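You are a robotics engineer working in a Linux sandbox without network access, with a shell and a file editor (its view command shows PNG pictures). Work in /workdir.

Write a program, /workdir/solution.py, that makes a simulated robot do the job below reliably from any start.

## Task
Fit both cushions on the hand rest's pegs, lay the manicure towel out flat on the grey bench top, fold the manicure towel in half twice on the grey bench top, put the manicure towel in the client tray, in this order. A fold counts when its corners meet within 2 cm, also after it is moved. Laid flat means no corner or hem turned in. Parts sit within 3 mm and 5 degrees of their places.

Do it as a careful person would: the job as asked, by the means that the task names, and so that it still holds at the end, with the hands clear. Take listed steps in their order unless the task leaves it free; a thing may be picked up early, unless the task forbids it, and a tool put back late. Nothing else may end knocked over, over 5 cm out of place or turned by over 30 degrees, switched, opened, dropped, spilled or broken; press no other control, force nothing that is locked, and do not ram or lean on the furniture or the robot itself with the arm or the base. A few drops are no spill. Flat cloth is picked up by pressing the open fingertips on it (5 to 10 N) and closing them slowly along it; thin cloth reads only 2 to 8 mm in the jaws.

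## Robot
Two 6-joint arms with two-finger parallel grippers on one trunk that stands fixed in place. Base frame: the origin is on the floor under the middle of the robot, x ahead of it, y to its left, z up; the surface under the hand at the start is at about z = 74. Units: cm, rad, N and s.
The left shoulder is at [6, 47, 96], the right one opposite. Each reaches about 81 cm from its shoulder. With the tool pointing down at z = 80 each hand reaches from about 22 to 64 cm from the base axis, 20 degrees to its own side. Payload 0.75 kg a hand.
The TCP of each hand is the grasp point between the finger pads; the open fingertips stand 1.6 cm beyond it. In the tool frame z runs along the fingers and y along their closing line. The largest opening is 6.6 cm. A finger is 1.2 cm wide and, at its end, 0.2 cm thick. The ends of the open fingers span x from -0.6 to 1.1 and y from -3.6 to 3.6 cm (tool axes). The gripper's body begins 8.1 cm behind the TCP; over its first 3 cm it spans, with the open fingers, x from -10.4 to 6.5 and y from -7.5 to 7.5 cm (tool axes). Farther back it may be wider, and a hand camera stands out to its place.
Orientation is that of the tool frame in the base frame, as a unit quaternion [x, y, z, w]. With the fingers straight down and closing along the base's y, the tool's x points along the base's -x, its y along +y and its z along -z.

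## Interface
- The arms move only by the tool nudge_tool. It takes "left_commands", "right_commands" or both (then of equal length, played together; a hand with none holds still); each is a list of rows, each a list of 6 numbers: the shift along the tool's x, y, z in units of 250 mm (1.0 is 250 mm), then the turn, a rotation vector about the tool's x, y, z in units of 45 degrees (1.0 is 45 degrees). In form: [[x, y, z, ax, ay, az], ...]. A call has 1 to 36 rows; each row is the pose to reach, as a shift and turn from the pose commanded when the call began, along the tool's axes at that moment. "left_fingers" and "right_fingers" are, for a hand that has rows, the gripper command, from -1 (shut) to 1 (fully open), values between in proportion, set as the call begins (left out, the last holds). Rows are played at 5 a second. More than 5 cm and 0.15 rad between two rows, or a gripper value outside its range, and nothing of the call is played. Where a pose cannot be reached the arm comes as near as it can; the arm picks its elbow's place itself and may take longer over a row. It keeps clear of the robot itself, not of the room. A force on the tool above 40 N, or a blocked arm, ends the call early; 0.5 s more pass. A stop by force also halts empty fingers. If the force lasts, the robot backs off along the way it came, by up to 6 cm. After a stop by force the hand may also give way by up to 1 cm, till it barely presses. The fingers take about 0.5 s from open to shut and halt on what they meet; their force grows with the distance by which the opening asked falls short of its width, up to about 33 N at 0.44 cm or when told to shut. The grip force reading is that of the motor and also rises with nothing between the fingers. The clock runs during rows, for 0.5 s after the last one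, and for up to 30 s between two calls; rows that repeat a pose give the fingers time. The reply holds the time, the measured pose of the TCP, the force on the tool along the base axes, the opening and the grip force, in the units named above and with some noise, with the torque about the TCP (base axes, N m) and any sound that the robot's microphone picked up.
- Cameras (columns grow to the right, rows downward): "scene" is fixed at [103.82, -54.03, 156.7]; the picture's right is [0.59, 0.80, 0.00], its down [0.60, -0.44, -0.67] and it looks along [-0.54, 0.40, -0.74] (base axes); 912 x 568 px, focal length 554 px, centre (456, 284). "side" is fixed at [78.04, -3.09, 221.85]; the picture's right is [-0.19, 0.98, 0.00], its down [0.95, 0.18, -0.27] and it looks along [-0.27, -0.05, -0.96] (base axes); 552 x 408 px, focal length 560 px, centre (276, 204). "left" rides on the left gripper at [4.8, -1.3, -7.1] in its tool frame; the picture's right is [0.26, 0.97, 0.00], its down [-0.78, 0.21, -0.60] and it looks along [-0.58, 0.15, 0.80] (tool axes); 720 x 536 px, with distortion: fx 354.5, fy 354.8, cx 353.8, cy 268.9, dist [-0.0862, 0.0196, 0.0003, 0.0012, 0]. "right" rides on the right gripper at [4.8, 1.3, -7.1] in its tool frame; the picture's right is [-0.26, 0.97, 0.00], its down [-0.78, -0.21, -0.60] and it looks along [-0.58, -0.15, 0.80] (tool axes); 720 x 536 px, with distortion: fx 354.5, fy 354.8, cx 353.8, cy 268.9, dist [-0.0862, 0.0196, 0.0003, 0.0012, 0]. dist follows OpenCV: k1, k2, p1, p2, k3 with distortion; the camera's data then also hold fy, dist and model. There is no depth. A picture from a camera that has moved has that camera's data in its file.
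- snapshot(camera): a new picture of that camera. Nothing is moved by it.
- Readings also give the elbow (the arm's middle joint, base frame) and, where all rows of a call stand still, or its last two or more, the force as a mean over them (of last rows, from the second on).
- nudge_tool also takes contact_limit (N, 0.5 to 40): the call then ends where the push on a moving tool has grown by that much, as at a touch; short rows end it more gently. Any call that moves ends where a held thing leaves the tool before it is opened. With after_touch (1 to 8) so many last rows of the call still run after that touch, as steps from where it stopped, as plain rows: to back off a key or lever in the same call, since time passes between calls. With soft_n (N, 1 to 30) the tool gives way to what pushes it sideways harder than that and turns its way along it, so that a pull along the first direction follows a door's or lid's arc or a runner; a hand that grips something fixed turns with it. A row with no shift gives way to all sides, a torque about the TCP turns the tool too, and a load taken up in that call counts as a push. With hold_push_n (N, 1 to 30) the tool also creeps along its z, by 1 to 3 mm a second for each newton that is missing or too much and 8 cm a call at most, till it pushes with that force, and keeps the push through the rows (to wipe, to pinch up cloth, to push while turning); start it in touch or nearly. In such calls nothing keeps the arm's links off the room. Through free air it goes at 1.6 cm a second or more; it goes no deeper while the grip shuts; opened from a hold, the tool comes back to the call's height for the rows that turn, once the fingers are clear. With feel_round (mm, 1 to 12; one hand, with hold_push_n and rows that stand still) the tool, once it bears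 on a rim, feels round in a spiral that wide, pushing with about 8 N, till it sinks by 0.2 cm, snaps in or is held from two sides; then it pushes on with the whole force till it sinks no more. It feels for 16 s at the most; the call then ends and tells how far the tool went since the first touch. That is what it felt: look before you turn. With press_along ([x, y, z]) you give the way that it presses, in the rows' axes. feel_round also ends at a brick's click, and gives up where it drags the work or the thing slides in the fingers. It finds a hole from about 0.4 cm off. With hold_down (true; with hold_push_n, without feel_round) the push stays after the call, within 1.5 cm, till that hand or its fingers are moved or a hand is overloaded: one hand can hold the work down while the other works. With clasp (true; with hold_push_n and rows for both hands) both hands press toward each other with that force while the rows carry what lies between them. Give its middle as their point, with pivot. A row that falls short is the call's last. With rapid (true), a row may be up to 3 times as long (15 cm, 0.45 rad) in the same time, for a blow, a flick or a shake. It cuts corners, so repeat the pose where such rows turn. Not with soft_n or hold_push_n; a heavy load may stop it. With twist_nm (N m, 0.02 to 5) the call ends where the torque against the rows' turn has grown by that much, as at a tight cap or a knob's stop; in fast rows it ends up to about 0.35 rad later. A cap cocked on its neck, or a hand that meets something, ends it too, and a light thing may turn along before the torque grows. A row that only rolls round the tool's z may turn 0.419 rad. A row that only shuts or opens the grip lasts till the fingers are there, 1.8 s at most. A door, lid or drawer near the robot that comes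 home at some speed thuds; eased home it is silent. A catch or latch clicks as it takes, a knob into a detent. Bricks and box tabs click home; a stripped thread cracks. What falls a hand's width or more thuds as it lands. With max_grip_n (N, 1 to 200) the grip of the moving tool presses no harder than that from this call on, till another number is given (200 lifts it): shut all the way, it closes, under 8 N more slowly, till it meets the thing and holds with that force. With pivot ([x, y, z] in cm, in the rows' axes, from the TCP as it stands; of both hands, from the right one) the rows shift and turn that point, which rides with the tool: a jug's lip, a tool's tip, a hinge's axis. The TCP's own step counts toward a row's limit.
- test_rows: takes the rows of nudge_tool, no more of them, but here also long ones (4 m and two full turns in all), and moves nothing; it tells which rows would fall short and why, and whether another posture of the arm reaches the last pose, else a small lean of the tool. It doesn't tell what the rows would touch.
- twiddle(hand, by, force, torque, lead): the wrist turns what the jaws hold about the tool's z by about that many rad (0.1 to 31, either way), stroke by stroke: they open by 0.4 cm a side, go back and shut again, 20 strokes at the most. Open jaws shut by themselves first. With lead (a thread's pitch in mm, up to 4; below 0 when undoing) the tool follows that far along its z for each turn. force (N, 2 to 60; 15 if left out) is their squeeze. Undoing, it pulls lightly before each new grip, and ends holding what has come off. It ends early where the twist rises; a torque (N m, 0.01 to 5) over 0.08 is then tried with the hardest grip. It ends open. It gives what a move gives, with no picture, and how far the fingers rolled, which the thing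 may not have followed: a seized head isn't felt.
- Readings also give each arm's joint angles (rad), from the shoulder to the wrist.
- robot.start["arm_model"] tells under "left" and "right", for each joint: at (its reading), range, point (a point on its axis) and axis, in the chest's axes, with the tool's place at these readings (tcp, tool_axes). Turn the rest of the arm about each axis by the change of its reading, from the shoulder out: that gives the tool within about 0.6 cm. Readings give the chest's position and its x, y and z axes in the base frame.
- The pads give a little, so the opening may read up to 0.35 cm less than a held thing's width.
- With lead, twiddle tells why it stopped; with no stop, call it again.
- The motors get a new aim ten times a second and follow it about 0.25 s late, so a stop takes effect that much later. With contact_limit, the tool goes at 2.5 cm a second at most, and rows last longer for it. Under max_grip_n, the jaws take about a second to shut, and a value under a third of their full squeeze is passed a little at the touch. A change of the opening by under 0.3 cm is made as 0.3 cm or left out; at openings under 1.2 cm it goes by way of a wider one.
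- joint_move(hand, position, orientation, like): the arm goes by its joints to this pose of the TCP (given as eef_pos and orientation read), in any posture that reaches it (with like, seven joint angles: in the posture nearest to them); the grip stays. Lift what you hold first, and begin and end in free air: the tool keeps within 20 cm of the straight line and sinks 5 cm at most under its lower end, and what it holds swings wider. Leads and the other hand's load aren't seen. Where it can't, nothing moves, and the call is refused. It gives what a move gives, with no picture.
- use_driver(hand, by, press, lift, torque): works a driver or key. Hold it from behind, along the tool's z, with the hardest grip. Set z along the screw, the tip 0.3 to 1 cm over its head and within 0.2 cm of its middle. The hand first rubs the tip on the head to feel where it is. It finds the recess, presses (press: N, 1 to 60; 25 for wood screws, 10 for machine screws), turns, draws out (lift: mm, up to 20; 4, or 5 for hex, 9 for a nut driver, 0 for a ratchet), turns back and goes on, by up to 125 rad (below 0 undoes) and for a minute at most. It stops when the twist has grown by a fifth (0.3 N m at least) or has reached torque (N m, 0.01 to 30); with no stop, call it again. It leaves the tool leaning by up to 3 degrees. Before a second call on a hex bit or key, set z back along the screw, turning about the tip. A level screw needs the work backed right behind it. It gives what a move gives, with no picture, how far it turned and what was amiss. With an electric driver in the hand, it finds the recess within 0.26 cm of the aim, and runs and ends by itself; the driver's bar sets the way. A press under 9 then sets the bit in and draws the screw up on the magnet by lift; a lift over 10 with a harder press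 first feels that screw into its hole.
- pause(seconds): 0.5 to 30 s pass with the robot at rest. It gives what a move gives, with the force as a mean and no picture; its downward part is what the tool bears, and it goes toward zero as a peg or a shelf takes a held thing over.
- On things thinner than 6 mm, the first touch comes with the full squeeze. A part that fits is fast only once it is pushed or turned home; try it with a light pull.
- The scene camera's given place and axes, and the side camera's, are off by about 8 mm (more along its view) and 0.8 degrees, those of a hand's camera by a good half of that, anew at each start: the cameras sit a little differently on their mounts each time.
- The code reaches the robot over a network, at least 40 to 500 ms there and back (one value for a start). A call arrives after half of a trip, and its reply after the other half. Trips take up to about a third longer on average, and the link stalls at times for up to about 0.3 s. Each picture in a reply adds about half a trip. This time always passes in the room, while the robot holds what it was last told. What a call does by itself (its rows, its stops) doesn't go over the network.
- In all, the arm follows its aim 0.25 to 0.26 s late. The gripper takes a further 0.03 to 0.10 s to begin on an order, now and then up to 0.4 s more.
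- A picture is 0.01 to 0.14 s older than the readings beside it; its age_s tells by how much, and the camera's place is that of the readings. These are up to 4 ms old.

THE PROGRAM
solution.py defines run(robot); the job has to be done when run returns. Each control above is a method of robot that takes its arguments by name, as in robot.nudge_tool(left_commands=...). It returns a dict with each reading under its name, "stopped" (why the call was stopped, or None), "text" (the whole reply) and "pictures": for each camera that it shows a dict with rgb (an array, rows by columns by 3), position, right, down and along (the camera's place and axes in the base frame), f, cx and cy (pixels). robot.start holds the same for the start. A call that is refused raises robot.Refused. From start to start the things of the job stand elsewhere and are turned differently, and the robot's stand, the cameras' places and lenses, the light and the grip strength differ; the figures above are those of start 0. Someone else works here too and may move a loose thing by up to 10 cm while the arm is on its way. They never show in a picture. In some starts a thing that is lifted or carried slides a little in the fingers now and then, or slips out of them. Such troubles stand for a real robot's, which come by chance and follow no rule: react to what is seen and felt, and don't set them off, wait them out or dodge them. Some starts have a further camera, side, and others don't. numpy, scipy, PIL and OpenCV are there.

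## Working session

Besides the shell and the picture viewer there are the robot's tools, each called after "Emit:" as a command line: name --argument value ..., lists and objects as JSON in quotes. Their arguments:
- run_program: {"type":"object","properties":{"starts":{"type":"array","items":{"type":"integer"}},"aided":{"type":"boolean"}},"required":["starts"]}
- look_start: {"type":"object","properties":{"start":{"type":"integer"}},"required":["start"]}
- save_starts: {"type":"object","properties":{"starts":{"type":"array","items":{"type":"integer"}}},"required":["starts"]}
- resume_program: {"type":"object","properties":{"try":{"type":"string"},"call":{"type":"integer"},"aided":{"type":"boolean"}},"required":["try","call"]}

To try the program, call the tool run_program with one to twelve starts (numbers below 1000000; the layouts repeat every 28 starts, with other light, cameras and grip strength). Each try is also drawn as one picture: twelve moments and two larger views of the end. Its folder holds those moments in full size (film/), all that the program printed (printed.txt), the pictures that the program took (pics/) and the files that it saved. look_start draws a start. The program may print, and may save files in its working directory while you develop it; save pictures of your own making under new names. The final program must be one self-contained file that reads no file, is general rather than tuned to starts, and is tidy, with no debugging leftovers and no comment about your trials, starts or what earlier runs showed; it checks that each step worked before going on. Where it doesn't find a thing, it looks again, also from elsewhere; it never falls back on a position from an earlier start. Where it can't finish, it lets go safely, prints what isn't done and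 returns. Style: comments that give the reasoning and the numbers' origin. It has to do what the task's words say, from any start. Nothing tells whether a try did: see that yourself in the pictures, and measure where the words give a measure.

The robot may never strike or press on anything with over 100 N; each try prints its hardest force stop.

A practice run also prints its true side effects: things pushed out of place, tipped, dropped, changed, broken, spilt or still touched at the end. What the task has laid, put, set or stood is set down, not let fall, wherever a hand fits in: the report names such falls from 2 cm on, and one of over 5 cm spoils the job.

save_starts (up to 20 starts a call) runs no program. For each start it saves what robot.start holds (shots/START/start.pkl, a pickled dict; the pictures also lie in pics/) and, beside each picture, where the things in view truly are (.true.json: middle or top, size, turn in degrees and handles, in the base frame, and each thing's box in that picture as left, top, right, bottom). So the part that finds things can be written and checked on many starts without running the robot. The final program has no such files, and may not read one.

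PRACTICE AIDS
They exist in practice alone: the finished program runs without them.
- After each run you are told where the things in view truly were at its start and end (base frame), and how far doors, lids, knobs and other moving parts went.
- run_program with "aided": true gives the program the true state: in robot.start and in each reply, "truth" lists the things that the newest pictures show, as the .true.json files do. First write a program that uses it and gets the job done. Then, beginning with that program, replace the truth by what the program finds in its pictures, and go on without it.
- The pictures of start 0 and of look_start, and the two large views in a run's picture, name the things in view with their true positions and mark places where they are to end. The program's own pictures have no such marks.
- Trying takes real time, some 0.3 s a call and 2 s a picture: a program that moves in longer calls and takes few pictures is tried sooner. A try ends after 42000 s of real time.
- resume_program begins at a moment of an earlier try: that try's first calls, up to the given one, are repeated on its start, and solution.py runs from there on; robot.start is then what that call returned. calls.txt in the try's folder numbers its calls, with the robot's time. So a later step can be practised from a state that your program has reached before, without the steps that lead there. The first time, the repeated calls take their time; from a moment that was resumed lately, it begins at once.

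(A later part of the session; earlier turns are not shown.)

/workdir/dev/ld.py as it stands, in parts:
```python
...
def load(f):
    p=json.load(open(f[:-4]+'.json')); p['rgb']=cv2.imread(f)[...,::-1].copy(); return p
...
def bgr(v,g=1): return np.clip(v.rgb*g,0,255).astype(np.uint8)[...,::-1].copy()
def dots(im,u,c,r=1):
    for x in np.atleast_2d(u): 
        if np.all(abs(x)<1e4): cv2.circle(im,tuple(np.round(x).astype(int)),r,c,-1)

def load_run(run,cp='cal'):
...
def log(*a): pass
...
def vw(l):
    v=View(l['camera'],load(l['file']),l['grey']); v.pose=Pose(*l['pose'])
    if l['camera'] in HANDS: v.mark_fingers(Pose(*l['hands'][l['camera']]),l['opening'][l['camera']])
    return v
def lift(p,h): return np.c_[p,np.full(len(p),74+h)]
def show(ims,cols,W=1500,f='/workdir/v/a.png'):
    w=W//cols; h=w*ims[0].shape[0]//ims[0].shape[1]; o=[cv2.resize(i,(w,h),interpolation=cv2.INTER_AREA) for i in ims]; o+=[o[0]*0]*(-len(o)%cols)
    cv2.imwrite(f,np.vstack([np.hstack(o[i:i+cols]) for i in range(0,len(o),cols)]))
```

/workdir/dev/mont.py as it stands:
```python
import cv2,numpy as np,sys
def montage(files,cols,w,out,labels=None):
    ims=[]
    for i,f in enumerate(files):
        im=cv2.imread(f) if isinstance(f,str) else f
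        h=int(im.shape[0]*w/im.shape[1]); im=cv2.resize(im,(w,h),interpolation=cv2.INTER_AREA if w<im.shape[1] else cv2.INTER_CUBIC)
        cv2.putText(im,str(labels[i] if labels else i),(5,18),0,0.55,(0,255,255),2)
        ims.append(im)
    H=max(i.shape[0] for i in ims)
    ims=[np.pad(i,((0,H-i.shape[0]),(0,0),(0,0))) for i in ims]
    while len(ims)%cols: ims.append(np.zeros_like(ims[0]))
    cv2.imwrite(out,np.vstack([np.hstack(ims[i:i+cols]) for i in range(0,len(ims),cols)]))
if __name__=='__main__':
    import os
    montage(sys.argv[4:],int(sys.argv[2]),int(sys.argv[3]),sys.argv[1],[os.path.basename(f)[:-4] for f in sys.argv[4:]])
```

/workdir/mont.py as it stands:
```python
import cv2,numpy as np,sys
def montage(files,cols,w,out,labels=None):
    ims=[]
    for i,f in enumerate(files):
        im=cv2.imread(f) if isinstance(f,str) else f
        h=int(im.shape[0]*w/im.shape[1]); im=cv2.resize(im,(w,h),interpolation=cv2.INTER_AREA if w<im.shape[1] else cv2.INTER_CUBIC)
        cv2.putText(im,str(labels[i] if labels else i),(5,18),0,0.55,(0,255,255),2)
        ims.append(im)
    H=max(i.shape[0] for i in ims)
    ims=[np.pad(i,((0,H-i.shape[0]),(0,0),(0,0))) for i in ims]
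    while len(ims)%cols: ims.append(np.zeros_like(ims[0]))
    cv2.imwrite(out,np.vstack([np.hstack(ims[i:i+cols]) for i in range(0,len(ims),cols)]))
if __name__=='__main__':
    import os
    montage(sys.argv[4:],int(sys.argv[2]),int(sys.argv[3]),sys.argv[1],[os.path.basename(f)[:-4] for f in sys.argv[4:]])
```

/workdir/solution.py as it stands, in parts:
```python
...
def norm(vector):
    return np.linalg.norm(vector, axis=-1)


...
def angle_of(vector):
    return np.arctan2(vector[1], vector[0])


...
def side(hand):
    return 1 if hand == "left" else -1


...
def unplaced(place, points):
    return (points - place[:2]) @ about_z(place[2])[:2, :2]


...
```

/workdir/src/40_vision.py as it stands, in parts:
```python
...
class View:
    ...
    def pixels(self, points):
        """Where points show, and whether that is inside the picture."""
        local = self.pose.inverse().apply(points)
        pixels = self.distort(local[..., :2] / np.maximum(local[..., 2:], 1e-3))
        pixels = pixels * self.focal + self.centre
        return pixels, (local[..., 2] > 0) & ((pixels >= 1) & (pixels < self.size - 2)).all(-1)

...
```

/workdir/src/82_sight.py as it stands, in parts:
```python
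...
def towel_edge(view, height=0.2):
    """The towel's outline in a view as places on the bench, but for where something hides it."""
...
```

View /workdir/v/b.png

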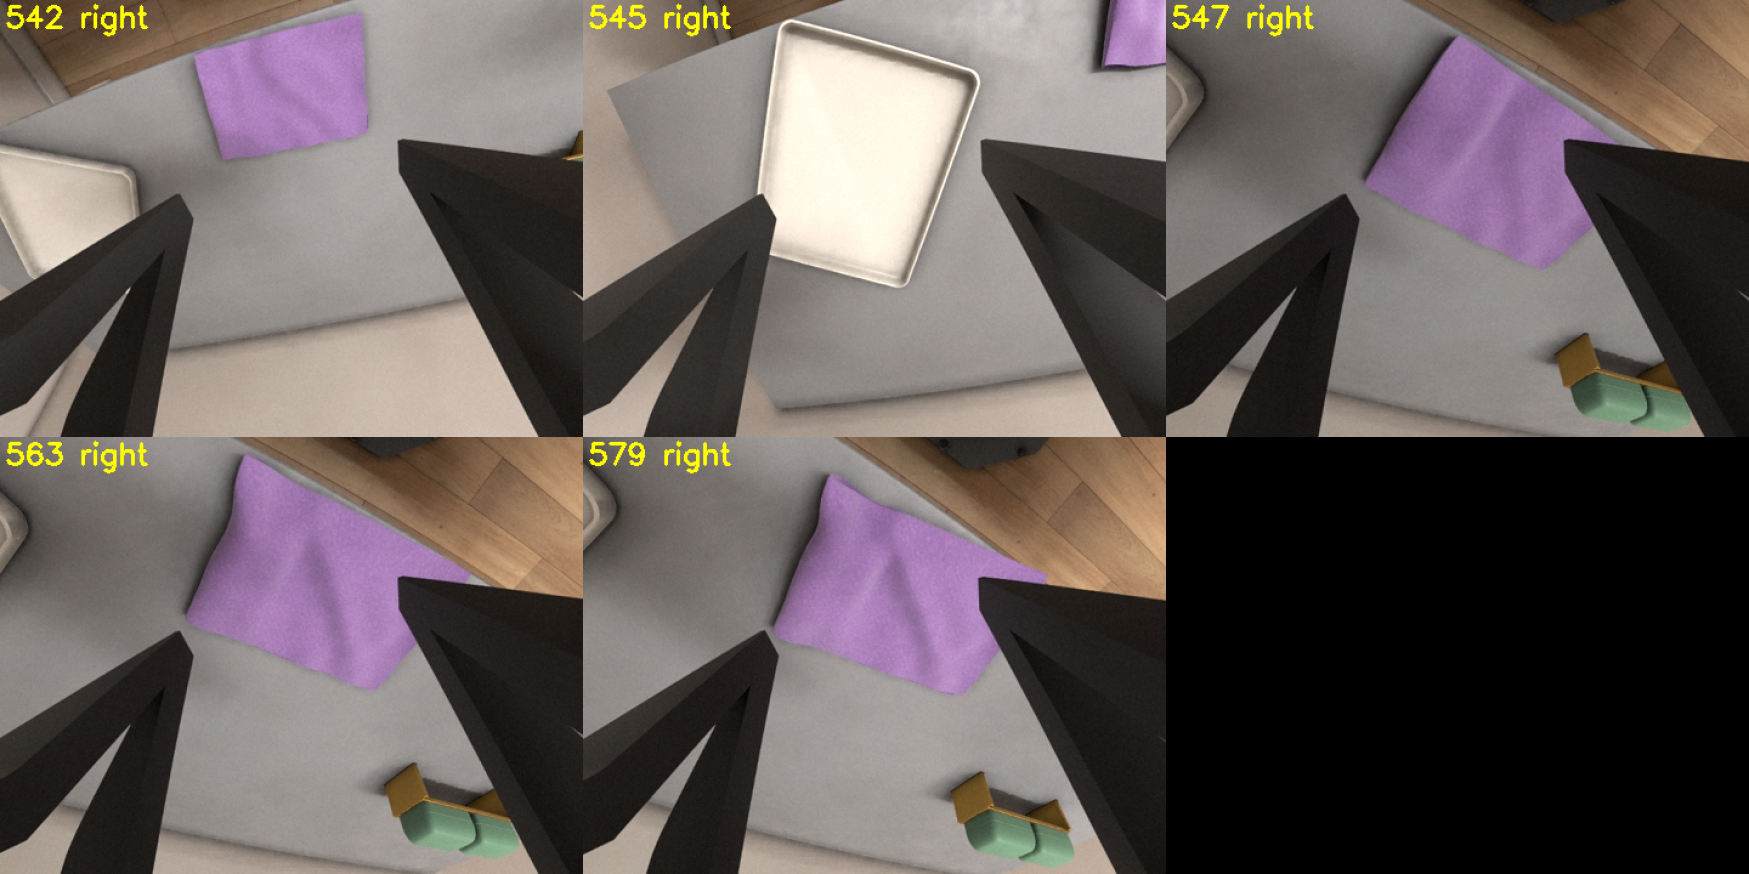

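View /workdir/v/a.png

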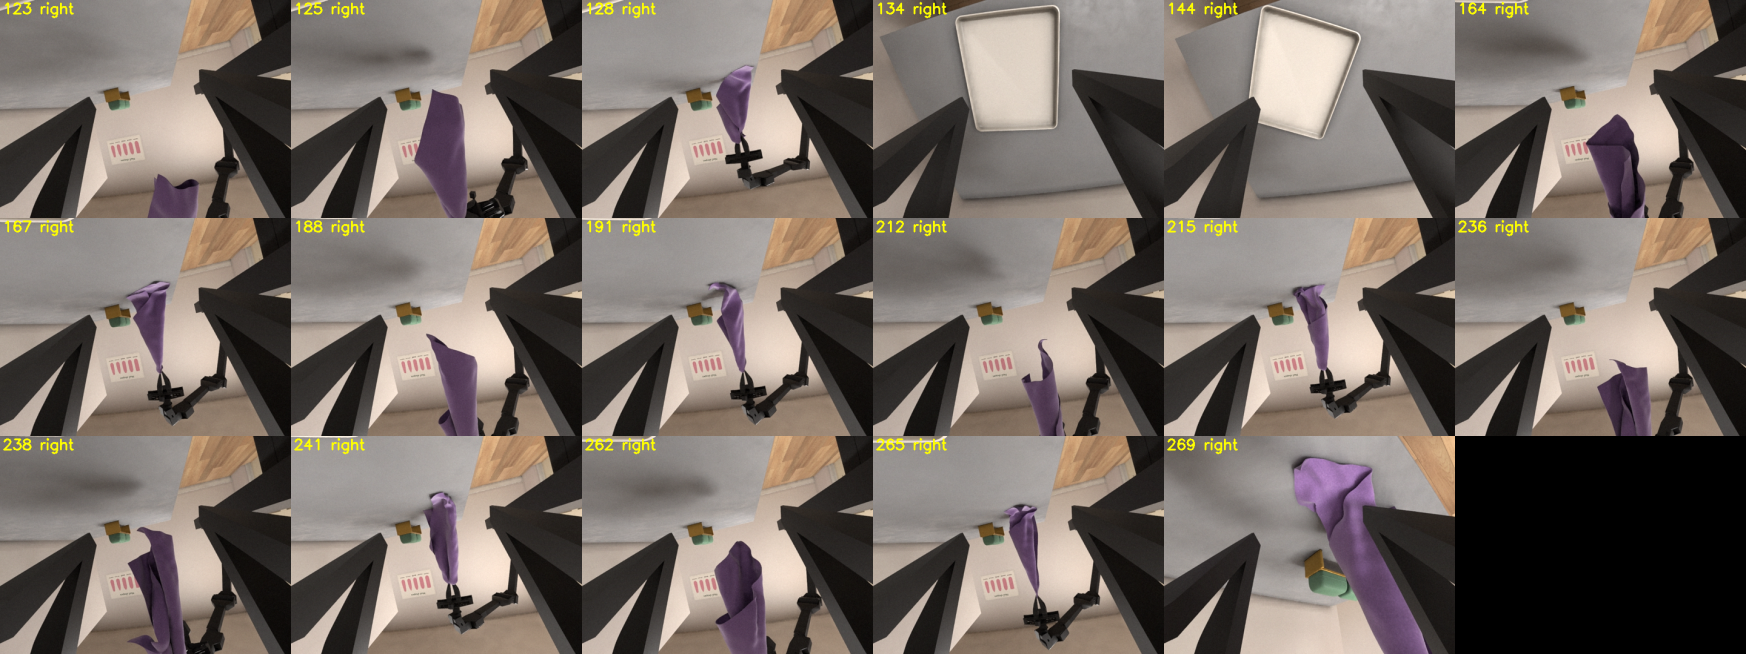

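```bash
cd /workdir; for r in runs/078_*; do echo $r; ls -l --time-style=full-iso $r/log.txt $r/film.png $r/cp_cush.pkl $r/solution.py $r/pics/000_scene.png 2>/dev/null| awk '{print $7,$9}'; done; for r in runs/078_*; do awk '{k=$2; n[k]++; w[k]+=$4} END{for(k in n) print k,n[k],w[k]}' $r/times.txt; done; sed -n '1,/checkpoint cush/p' runs/078_start26/log.txt | cut -c1-150 | head -70
```

```text
runs/078_start0
18:44:23.248115799 runs/078_start0/cp_cush.pkl
00:00:00.000000000 runs/078_start0/film.png
19:53:52.763634481 runs/078_start0/log.txt
00:00:00.000000000 runs/078_start0/pics/000_scene.png
18:40:34.218287595 runs/078_start0/solution.py
runs/078_start26
18:46:08.593162748 runs/078_start26/cp_cush.pkl
00:00:00.000000000 runs/078_start26/film.png
19:37:56.747594158 runs/078_start26/log.txt
00:00:00.000000000 runs/078_start26/pics/000_scene.png
18:40:34.464278031 runs/078_start26/solution.py
runs/078_start5
18:44:17.911336132 runs/078_start5/cp_cush.pkl
00:00:00.000000000 runs/078_start5/film.png
19:57:52.127644577 runs/078_start5/log.txt
00:00:00.000000000 runs/078_start5/pics/000_scene.png
18:40:33.923557694 runs/078_start5/solution.py
snapshot 124 183.1
nudge_tool 469 4207.4
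snapshot 116 148.1
nudge_tool 385 3286.3
snapshot 132 141.7
nudge_tool 455 4486.7
track [ 0.01 -0.02  0.  ] [np.float64(0.02433317573523039), np.float64(0.01486021713342773)]
seat 1 [-0.21 -0.09 -0.16] [-0.04  0.24  0.16] 318.6344887218504
seat -1 [-0.28 -0.29 -0.24] [ 0.13 -0.96  0.38] 209.79510921821557
rest offsets [0, np.float64(0.07149779319093207)]
  over [-0.02 -0.05  1.57] down [ 0.26 -0.19  1.17] then [ 0.26 -0.19  1.17] 65 [ 4.1 -2.8 10. ]
  over [ 0.12 -0.13  1.86] down [ 0.44 -0.29  1.16] then [ 0.44 -0.29  1.16] 73 [-13.3   7.   10.4]
  over [-0.01  0.05  1.65] down [ 0.26 -0.32  1.17] then [ 0.26 -0.32  1.17] 75 [ 6.9 -2.2 11.6]
rest offsets [np.float64(0.015802420257479896), np.float64(0.07323705504572865)]
  over [0.   0.04 1.56] down [-0.03 -0.06  0.28] then [-0.03 -0.06  0.28] 84 [-16.9  12.    5.9]
in grip [ 0.01 -0.06  0.26] pecks 4
track [-0.01 -0.01 -0.01] [np.float64(0.023964707905922925), np.float64(0.016383168656682948)]
seat 1 [-0.07  0.08 -0.1 ] [-0.43 -0.33  0.03] 0.3655293934817406
seat -1 [0. 0. 0.] [0. 0. 0.] inf
rest offsets [np.float64(0.1940681549614664), np.float64(0.09600340947756905)]
  over [0.03 0.01 1.59] down [ 0.4  -0.21  1.03] then [ 0.43 -0.26  1.06] 114 [13.9 -5.3  6.2]
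  over [0.05 0.04 1.66] down [ 0.07 -0.03  0.95] then [ 0.14 -0.08  0.93] 121 [ 5.6  1.6 10.8]
  over [0.   0.03 1.59] down [ 0.27 -0.24  1.05] then [ 0.51 -0.28  1.05] 129 [12.3 -3.6  6.2]
rest offsets [np.float64(0.07935255173096317), np.float64(0.22022324552783898)]
  over [0.01 0.02 1.6 ] down [ 0.09 -0.13  0.92] then [ 0.18 -0.12  0.16] 139 [12.  -3.5  1.3]
in grip [ 0.24 -0.24 -0.2 ] pecks 4
track [ 0.39 -0.08 -0.01] [np.float64(0.034075991429679514), np.float64(0.031101300422345896)]
seat 1 [ 0.01 -0.11 -0.04] [ 0.06 -0.49 -0.02] 0.6882512618430372
seat -1 [-0.07 -0.21  0.01] [ 0.44 -0.73 -0.76] 0.3730424898023667
== checkpoint cush call 150
```

```bash
cd /workdir; cat src/70_cushions.py
```

```text
# ---------------------------------------------------------------- the cushions

GRIP_HEIGHT = 1.3       # fingertips over a cushion's underside: on its straight sides
HELD_WIDTH = (3.6, 5.4)     # what the jaws read on a cushion; it gives by about 0.9
CUSHION_HALF = (CUSHION[0] / 2, CUSHION[1] / 2)
CARRY_HEIGHT = PLATE_TOP + PEG_HEIGHT + GRIP_HEIGHT + 2.0
SEATS = (1, -1)         # the far one first, so that the hand need not reach over a cushion

HELD_BIAS = 0.13        # a squeezed cushion's outline puts it this much too near the camera
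# The holes catch the pegs from about 1.5 mm off: aim at the middle, then on rings that far apart.
PECKS = [np.zeros(2)] * 2 + [radius * direction(2 * np.pi * (k * 3 % count) / count)
                             for radius, count in ((0.15, 7), (0.3, 10)) for k in range(count)]

# How far a pose may differ from the guess: shift, turn, and the share of the width.
STANDING = np.array([5.0, 5.0, 0.3, 0.01, 0.01, 0.5, 0.01])
HELD = np.array([0.6, 0.2, 0.3, 0.01, 0.06, 0.03, 0.2])     # it can slide and swing in the jaws
SEATED = np.array([0.5, 0.5, 1.0, 0.05, 0.1, 0.05, 0.01])


def rest_obstacle(rig, height=PLATE_TOP + CUSHION[2]):
    return rig.values["rest"], REST_HALF, height


def seat_pose(rig, seat):
    """Where a cushion's underside belongs; seat +1 is the one farther from the left arm."""
    middle, along = seat_frame(rig)
    return Pose(middle + np.r_[seat * SEAT_OFFSET * direction(along), 0], about_z(along))


def spot_cushions(rig, view, seated):
    """Rough places of the loose cushions in a view, best seen first."""
    places = []
    for contour, points, area in sorted(blobs(view, "cushion", CUSHION[2] / 2), key=lambda b: -b[2]):
        raised = view.on_plane(contour, PLATE_TOP + CUSHION[2] / 2).mean(0)
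        if area > 18 and all(norm(raised - seat_pose(rig, s).p[:2]) > 3 for s in seated):
            places.append(oblong(points)[0])
    return places


def nearest_green(view, cushion):
    """The green patch that is nearest to where a cushion would show, in a list if there is one."""
    target = tuple(view.pixels(cushion.apply([0, 0, CUSHION[2] / 2]))[0])
    contours = [c for c in view.contours("cushion") if len(c) > 100]
    return sorted(contours, key=lambda c: cv2.pointPolygonTest(c.astype(np.float32), target, True))[-1:]


def fit_cushion_outline(view, guess, spread, others=()):
    """A cushion's pose from its outline near a guess, and the misfit in pixels.

    Edge points that may belong to other cushions, given by their poses, are left out.
    """
    points = view.edge_points("cushion", nearest_green(view, guess))
    for pose in others:
        points = points[outline_misfit(CUSHION_SHAPE, view.pose.inverse() @ pose, points, 9) > 6]
    if len(points) < 40:
        return guess, np.inf
    in_camera = view.pose.inverse() @ guess

    def misfit(values, scale):
        change = values["change"]
        shape = [CUSHION_SHAPE[0] * [1, 1 + change[6], 1]]
        return outline_misfit(shape, in_camera @ small_pose(change[:6]), points, scale)
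    values = {"change": np.zeros(7)}
    robust_fit([(["change"], misfit)], values, {"change": (0, spread)}, (25, 6, 2))
    return guess @ small_pose(values["change"][:6]), np.percentile(np.abs(misfit(values, 2)), 65)


def measure_standing(view, guess):
    """The pose of the cushion that stands near a guess, whose turn may be far off."""
    guesses = [guess] + [flat_pose(oblong(view.on_plane(c, CUSHION[2] / 2))[0])
                         for c in nearest_green(view, guess)]
    for turn in (0, np.pi / 3, -np.pi / 3):
        for start in guesses:
            pose, misfit = fit_cushion_outline(view, start @ flat_pose([0, 0, turn], 0), STANDING)
            if misfit < 2.5 and abs(pose.p[2] - BENCH_Z) < 0.8:
                return flat_pose([*pose.p[:2], angle_of(pose.R[:, 0])], pose.p[2])
    raise Failed("no upright cushion is where it was seen")


def measure_held(rig, view, held, seated):
    """The held cushion's pose in the tool frame."""
    if rig.arms["left"].opening < HELD_WIDTH[0]:
        raise Failed("the cushion has slipped out of the fingers")
    tool = rig.pose("left")
    pose, misfit = fit_cushion_outline(view, tool @ held, HELD, [seat_pose(rig, s) for s in seated])
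    if misfit > 8:
        raise Failed("the cushion is not to be seen in the fingers")
    return tool.inverse() @ pose


def plan_cushion_grip(rig, cushion, seat, obstacles):
    """The grip that suits both a cushion's place and its seat: score, tool pose, held pose."""
    arm, options = rig.arms["left"], []
    for turn in (0, np.pi):
        turned = cushion @ flat_pose([0, 0, turn], 0)
        for lean in np.radians([20, 10, 30, 0, 40]):
            held = tip_pose(GRIP_HEIGHT * UP, tool_axes(0, lean)).inverse()
            grip, seated = turned @ held.inverse(), seat_pose(rig, seat) @ held.inverse()
            ease = min(arm.ease(pose.shifted(lift * UP))
                       for pose, lift in ((grip, 0), (grip, 11), (seated, 0), (seated, 5)))
            room = clearance(grip, MAX_OPENING, obstacles)
            options.append((min(ease, 0.6) + min(room, 1.5) / 2 - 0.3 * abs(lean - 0.33)
                            - 9 * (ease < 0), grip, held))
    return max(options, key=lambda option: option[0])


def grip_cushion(rig, grip):
    """From over a cushion, come down round it and shut the jaws."""
    rig.settle("left", grip.shifted(3.0 * UP), 0.15)
    rig.move("left", grip, speed=1.0)
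    rig.settle("left", grip, 0.15)
    rig.grip("left", 0)
    if not HELD_WIDTH[0] < rig.arms["left"].opening < HELD_WIDTH[1]:
        raise Failed(f"the jaws closed to {rig.arms['left'].opening} cm, not on the cushion")


def pick_cushion(rig, seat, seated):
    """Find a loose cushion and grip it; its pose in the tool frame."""
    places = next(filter(None, (spot_cushions(rig, v, seated) for v in views_from_anywhere(rig))), None)
    if places is None:
        raise Failed("no loose cushion is to be seen")
    rest = rest_obstacle(rig, PLATE_TOP + (CUSHION[2] if seated else PEG_HEIGHT))
    choices = [(flat_pose(place), [rest] + [(p, CUSHION_HALF, CUSHION[2]) for p in places if p is not place])
               for place in places]
    cushion, obstacles = max(choices, key=lambda c: plan_cushion_grip(rig, c[0], seat, c[1])[0])
    rig.rise(["left"], 12)
    heading = angle_of(cushion.p - rig.arms["left"].shoulder)
    rig.travel({"left": rig.gaze("left", cushion.p + 2 * UP, heading, 0, 26)},
               grips={"left": MAX_OPENING})
    # Each look is closer than the last, and shows whether somebody has moved it meanwhile.
    for lift in (9.0, 3.4, None):
        before, cushion = cushion, measure_standing(rig.look("left"), cushion)
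        score, grip, held = plan_cushion_grip(rig, cushion, seat, obstacles)
        if score < -5:
            raise Failed("the cushion is out of reach")
        if lift is not None:
            rig.travel({"left": grip.shifted(lift * UP)})
    if norm(cushion.p - before.p) > 1.5:
        raise Failed("the cushion has been moved")
    grip_cushion(rig, grip)
    return held


def peck(rig, home):
    """Lower the held cushion onto the pegs with a few newtons; whether it went over them.

    Nothing slides while it bears, so the loose rest is not dragged.
    """
    rig.settle("left", home.shifted((PEG_HEIGHT + 1.0) * UP), 0.25)
    rig.settle("left", home.shifted((PEG_HEIGHT + 0.4) * UP), 0.08)
    over = rig.pose("left").p - home.p  # DEBUG
    rig.move("left", home.shifted(-0.2 * UP), speed=0.35, pressing=True)
    down = rig.pose("left").p - home.p  # DEBUG
    if PEG_HEIGHT - 0.45 < rig.pose("left").p[2] - home.p[2] < PEG_HEIGHT - 0.05:
        # The pegs' chamfers have caught the holes' rims: a wiggle breaks the friction there.
        rig.play({"left": [Pose(home.p - 0.4 * UP, about_z(turn) @ home.R)
                           for turn in np.repeat([0.04, -0.04, 0.04, -0.04, 0], 2)]}, pressing=True)
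    log("  over", over, "down", down, "then", rig.pose("left").p - home.p, rig.robot.n, rig.arms["left"].force)  # DEBUG
    return rig.pose("left").p[2] - home.p[2] < PEG_HEIGHT - 0.45


def push_on_pegs(rig, seat, held, seated):
    """Carry the held cushion over its pegs, find them and press it home."""
    rig.rise(["left"], GRIP_HEIGHT + 1.2, speed=1.0)
    held = measure_held(rig, rig.look("left"), held, [])
    rig.rise(["left"], CARRY_HEIGHT + (CUSHION[2] - PEG_HEIGHT if seated else 0))
    over = seat_pose(rig, seat) @ held.inverse()
    rig.travel({"left": over.shifted((rig.pose("left").p[2] - over.p[2]) * UP)})
    for count, offset in enumerate(PECKS):
        target = seat_pose(rig, seat) @ flat_pose([*(offset - [HELD_BIAS, 0]), 0], 0)
        rig.move("left", (target @ held.inverse()).shifted((PEG_HEIGHT + 1.0) * UP), speed=1.5)
        if count % 3 == 0:
            view = rig.look("left")
            held = measure_held(rig, view, held, seated)
            offsets = [rest_offset(rig, v) or 0 for v in (view, rig.look("scene"))]
            log("rest offsets", offsets)  # DEBUG
            if max(offsets) > 0.9:
                raise Failed("the hand rest has been moved")
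        home = target @ held.inverse()
        if not peck(rig, home):
            continue
        # The arm gives by 1 cm for 5 to 15 N, by its posture.
        rig.play({"left": [home.shifted(-depth * UP) for depth in (0.6, 0.9, 1.2, 1.2, 1.2, 0.7, 0.2)]},
                 pressing=True)
        held = measure_held(rig, rig.look("left"), held, seated)
        gap = (rig.pose("left") @ held).p[2] - target.p[2]
        log("in grip", (rig.pose("left") @ held).p - target.p, "pecks", count + 1)  # DEBUG
        if gap < -0.8:
            raise Failed("the hand rest is not under the cushion")
        if gap < 0.5:
            return
    raise Failed("the cushion does not go onto its pegs")


def fit_cushion(rig, seat, seated):
    """Fit one cushion, or else set it down again where it was taken from."""
    held = pick_cushion(rig, seat, seated)
    taken_at = rig.pose("left")
    try:
        push_on_pegs(rig, seat, held, seated)
    except Failed:
        if rig.arms["left"].opening > HELD_WIDTH[0]:
            rig.rise(["left"], CARRY_HEIGHT + CUSHION[2], speed=1.5)
            rig.travel({"left": taken_at.shifted((rig.pose("left").p[2] - taken_at.p[2]) * UP)})
            rig.move("left", taken_at, speed=1.0)
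        raise
    finally:
        rig.grip("left", MAX_OPENING)
        rig.rise(["left"], 14, speed=1.5)


def view_rest(rig):
    """The left hand's views of the rest, along it and from the side."""
    middle, along = seat_frame(rig)
    rig.rise(["left"], 14)
    views = []
    for heading in (along, along + np.pi / 2):
        poses = (rig.gaze("left", middle, heading, np.radians(lean), 26) for lean in (10, 20, 0, 30))
        pose = max(poses, key=lambda p: min(rig.arms["left"].ease(p), 0.5) - 9 * (p.p[0] < 22))
        rig.travel({"left": pose}, grips={"left": MAX_OPENING})
        views.append(rig.look("left"))
    return views


def seated_cushions(rig):
    """The seats that bear a cushion within the task's 3 mm and 5 degrees."""
    views = view_rest(rig)
    if not track_rest(rig, views):
        rig.park(["left"])
        rig.values["rest"] = find_rest(views_from_anywhere(rig))
        views = view_rest(rig)
        if not track_rest(rig, views):
            raise Failed("the hand rest's outline is not to be made out")
    seated = []
    for seat in SEATS:
        pose, misfit = fit_cushion_outline(views[-1], seat_pose(rig, seat), SEATED,
                                           [seat_pose(rig, -seat)])
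        off = seat_pose(rig, seat).inverse() @ pose
        log("seat", seat, off.p, np.degrees(rotvec(off.R)), misfit)  # DEBUG
        # On its pegs it cannot be aside, so only height and tilt are judged closely.
        if misfit < 4 and norm(off.p[:2]) < 1.0 and off.p[2] < 0.3 and norm(rotvec(off.R)) < 0.087:
            seated.append(seat)
    return seated


def fit_cushions(rig):
    seated = []
    for _ in range(7):
        try:
            fit_cushion(rig, next(s for s in SEATS if s not in seated), seated)
        except Failed as trouble:
            print("Trying again:", trouble)
        seated = seated_cushions(rig)
        if len(seated) == len(SEATS):
            return
    raise Failed(f"only {len(seated)} of the two cushions could be fitted")
```

```bash
cd /workdir; ls runs | sed 's/_start.*//' | uniq -c | awk '$1>3'; for n in $(ls runs | sed 's/_start.*//' | uniq -c | awk '$1>3{print $2}' | tail -2); do for r in runs/${n}_*; do echo $r $(stat -c %y $r/solution.py | cut -c12-19) $(stat -c %y $r/log.txt 2>/dev/null| cut -c12-19); done; done
grep "^  press\|^  shut" runs/078_start0/log.txt | cut -c1-90 | sed -n '10,40p'
cat > dev/o5.py <<'EOF'
exec(open('/workdir/dev/ld.py').read())
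for f in sorted(glob.glob('/workdir/runs/07[2-9]*/cp_rough*.pkl')+glob.glob('/workdir/runs/08*/cp_rough*.pkl')):
    e=pickle.load(open(f,'rb'))['extra']
    if 'edges' not in e: continue
    edges=e['edges']
    tips={h:x[np.argmax(x@[-1,side(h)])] for h,x in edges.items()}; hem=tips['left']-tips['right']
    place=np.r_[(tips['left']+tips['right'])/2,angle_of(hem)-np.pi/2]
    p=unplaced(place,np.concatenate(list(edges.values()))); a=p[(p[:,0]<5)&(abs(p[:,1])<norm(hem)/2-3),0]
    n=pickle.load(open(f,'rb'))['n']; t=[l for l in open(os.path.dirname(f)+'/log.txt') if ' n%d '%n in l]
    print(f[14:],'hem %.1f dev %.2f %.2f n%d'%(norm(hem),a.min() if len(a) else 9,a.max() if len(a) else 9,len(a)),t[0].split('|')[-1][:95] if t else '')
EOF
python3 dev/o5.py
```

```text
     12 008
      6 011
runs/008_start0 15:38:51
runs/008_start1 15:38:51
runs/008_start10 15:38:47
runs/008_start12 15:39:22
runs/008_start2 15:39:21
runs/008_start20 15:38:48
runs/008_start25 15:39:22
runs/008_start3 15:38:49
runs/008_start5 15:39:19
runs/008_start6 15:39:18
runs/008_start7 15:39:21
runs/008_start9 15:38:51
runs/011_start0 16:14:58 16:16:40
runs/011_start1 16:14:59 16:17:11
runs/011_start10 16:15:00 16:16:45
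runs/011_start25 16:15:00 16:17:09
runs/011_start3 16:15:00 16:17:01
runs/011_start7 16:15:00 16:16:59
  shut ['left'] [0.35]
  press left [-0.16  0.01  0.42] level -1.2 roll -1.7 head -133 lean 5
  shut ['left'] [0.19]
  press right [-0.03  0.07  0.83] level -0.1 roll -0.8 head 81 lean 35
  shut ['right'] [0.29]
  press left [-0.22 -0.16  0.83] level -0.1 roll -0.5 head -13 lean 40
  shut ['left'] [0.22]
  press left [-0.07  0.07  0.28] level -1.0 roll -1.3 head -90 lean 0
  press right [-0.26 -0.06  0.33] level -0.5 roll -0.3 head -264 lean 0
  shut ('left', 'right') [0.22, 0.26]
  press left [-0.01 -0.07  0.37] level 0.7 roll 0.6 head -94 lean 0
  press right [-0.21 -0.01  0.31] level -0.2 roll -0.1 head 86 lean 0
  shut ('left', 'right') [0.26, 0.26]
  press left [ 0.04 -0.01  0.36] level 0.2 roll -0.0 head -91 lean 0
  press right [-0.15 -0.    0.29] level -0.2 roll -0.3 head 89 lean 0
  shut ('left', 'right') [0.26, 0.26]
  press right [-0.1   0.08  0.7 ] level 0.6 roll 0.3 head 1 lean 20
  press left [0.1  0.36 2.03] level -2.3 roll -1.9 head -179 lean 30
  shut ('left', 'right') [0.0, 0.29]
  press right [-0.07  0.03  0.69] level 0.4 roll 0.6 head -2 lean 20
  press left [0.   0.01 0.79] level 0.3 roll 0.2 head -182 lean 30
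  shut ('left', 'right') [0.38, 0.38]
  press right [-0.01  0.09  0.3 ] level 1.2 roll 0.9 head 41 lean 0
  shut ['right'] [0.29]
  press right [-0.04  0.08  0.25] level 0.2 roll -0.1 head 47 lean 0
  shut ['right'] [1.5]
  press right [-0.07  0.03  0.25] level 0.2 roll -0.4 head 53 lean 0
  shut ['right'] [0.35]
072_start0/cp_rough0.pkl hem 22.4 dev 9.00 9.00 n0  (31.0 3.7 -10.9) (60.6 4.5 0.1) (58.5 -21.0 0.1) (32.6 -7.5 -6.2) open 0.6 top 2.1

072_start4/cp_rough0.pkl hem 38.8 dev -2.64 -0.71 n111  (34.6 -35.5 0.3) (31.5 3.1 0.1) (55.9 -4.4 0.3) (54.4 -27.5 0.7) open 0.68 top 3.4

072_start4/cp_rough1.pkl hem 37.5 dev -3.29 -1.22 n136  (49.7 -33.7 0.1) (51.9 3.7 1.7) (35.6 4.1 0.2) (39.2 -33.5 1.9) open 0.64 top 3.3

072_start4/cp_rough2.pkl hem 35.7 dev -0.69 2.41 n289  (37.3 -35.9 1.0) (36.7 -0.3 0.1) (48.1 2.8 0.1) (50.3 -34.4 0.8) open 0.54 top 3.4

072_start7/cp_rough0.pkl hem 20.5 dev -0.58 -0.24 n26  (59.4 7.4 0.7) (44.2 -24.9 0.9) (21.0 -16.0 0.1) (44.7 9.2 2.9) open 0.77 top 3.3

072_start7/cp_rough1.pkl hem 37.8 dev -0.92 -0.26 n104  (27.7 13.0 0.1) (34.4 -23.8 1.6) (46.7 -24.8 0.1) (42.6 12.1 0.3) open 0.71 top 2.8

077_start1/cp_rough0.pkl hem 34.2 dev -1.06 -0.28 n25  (50.0 3.2 0.7) (51.9 -28.8 0.2) (24.6 -30.0 0.5) (29.9 6.3 1.1) open 0.81 top 3.3

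077_start1/cp_rough1.pkl hem 37.5 dev -2.30 -0.48 n65  (48.3 9.7 0.1) (50.9 -25.8 0.1) (23.5 -28.1 0.4) (25.0 9.3 0.3) open 0.92 top 1.6

077_start1/cp_rough2.pkl hem 40.5 dev -3.82 -0.61 n176  (49.3 9.1 0.6) (51.9 -29.7 0.1) (24.3 -31.7 0.4) (27.7 5.4 0.7) open 0.93 top 1.8

078_start0/cp_rough0.pkl hem 39.6 dev -2.49 4.99 n95  (62.9 -23.1 1.8) (62.1 3.2 0.1) (37.8 14.2 0.1) (37.4 -25.0 0.1) open 0.78 top 3.1

078_start0/cp_rough1.pkl hem 39.4 dev -0.10 0.56 n137  (37.3 -26.7 1.9) (40.2 12.2 0.2) (55.8 9.9 0.7) (55.8 -28.4 0.4) open 0.81 top 2.4

078_start26/cp_rough0.pkl hem 35.8 dev -0.92 -0.09 n33  (32.0 3.7 0.3) (31.8 -32.5 3.0) (56.6 -34.4 1.8) (53.7 -1.2 1.1) open 0.81 top 3.1

078_start5/cp_rough0.pkl hem 39.2 dev -0.71 0.04 n16  (57.9 -26.1 0.1) (57.4 11.4 0.3) (31.2 11.8 0.1) (32.0 -27.3 1.3) open 0.93 top 2.1

078_start5/cp_rough1.pkl hem 39.5 dev -0.62 0.14 n145  (58.4 -24.0 0.1) (55.9 15.1 0.1) (30.6 14.4 0.1) (30.8 -25.0 0.2) open 0.97 top 1.4
```

```bash
cd /workdir; for r in runs/011_*; do tail -1 $r/calls.txt; done; for r in runs/07[0-8]*; do [ -f $r/times.txt ] && awk -v r=$r '{w+=$4; if(NR==1)t0=$3; t=$3; if(!c && t>120){c=w}} END{print r, "sim",t-t0,"wall",w,"at120",c}' $r/times.txt; done
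python3 - <<'EOF'
import cv2,glob,os,numpy as np
ims=[]
for r,ns in(('078_start0',(335,336)),('078_start5',(393,394)),('078_start26',(456,457))):
    exec(open('/workdir/dev/ld.py').read()) if not ims else 0
    rig,L=load_run('/workdir/runs/'+r,'cush')
    for l in L:
        if l['n'] in ns:
            v=vw(l); im=bgr(v); e=towel_edge(v); dots(im,v.pixels(lift(e,.2))[0],(0,255,255)); ims.append(im)
show(ims[::2]+ims[1::2],3,1700)
EOF
```

```text
51 67.1 s nudge_tool
50 87.0 s snapshot
52 65.8 s snapshot
53 81.8 s snapshot
49 74.1 s snapshot
50 71.1 s snapshot
runs/070_start5 sim 123.5 wall 518.9 at120 8
runs/071_start0 sim 470.8 wall 2340.8 at120 211.9
runs/071_start10 sim 619.8 wall 3244 at120 221.5
runs/071_start4 sim 499.8 wall 2683.5 at120 203.3
runs/072_start0 sim 430 wall 2104.7 at120 230.7
runs/072_start4 sim 647 wall 3541.3 at120 216.5
runs/072_start7 sim 715.2 wall 3914.6 at120 230.7
runs/073_start7 sim 0 wall  at120 
runs/074_start7 sim 0 wall  at120 
runs/075_start7 sim 0 wall  at120 
runs/076_start7 sim 0 wall  at120 
runs/077_start1 sim 815.6 wall 3723.3 at120 170.8
runs/077_start26 sim 551.7 wall 2509.8 at120 200.2
runs/077_start5 sim 557.8 wall 1806.8 at120 184.2
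runs/078_start0 sim 1004.1 wall 4390.5 at120 202.3
runs/078_start26 sim 850.9 wall 3434.4 at120 190.1
runs/078_start5 sim 939.8 wall 4628.4 at120 188.6
```

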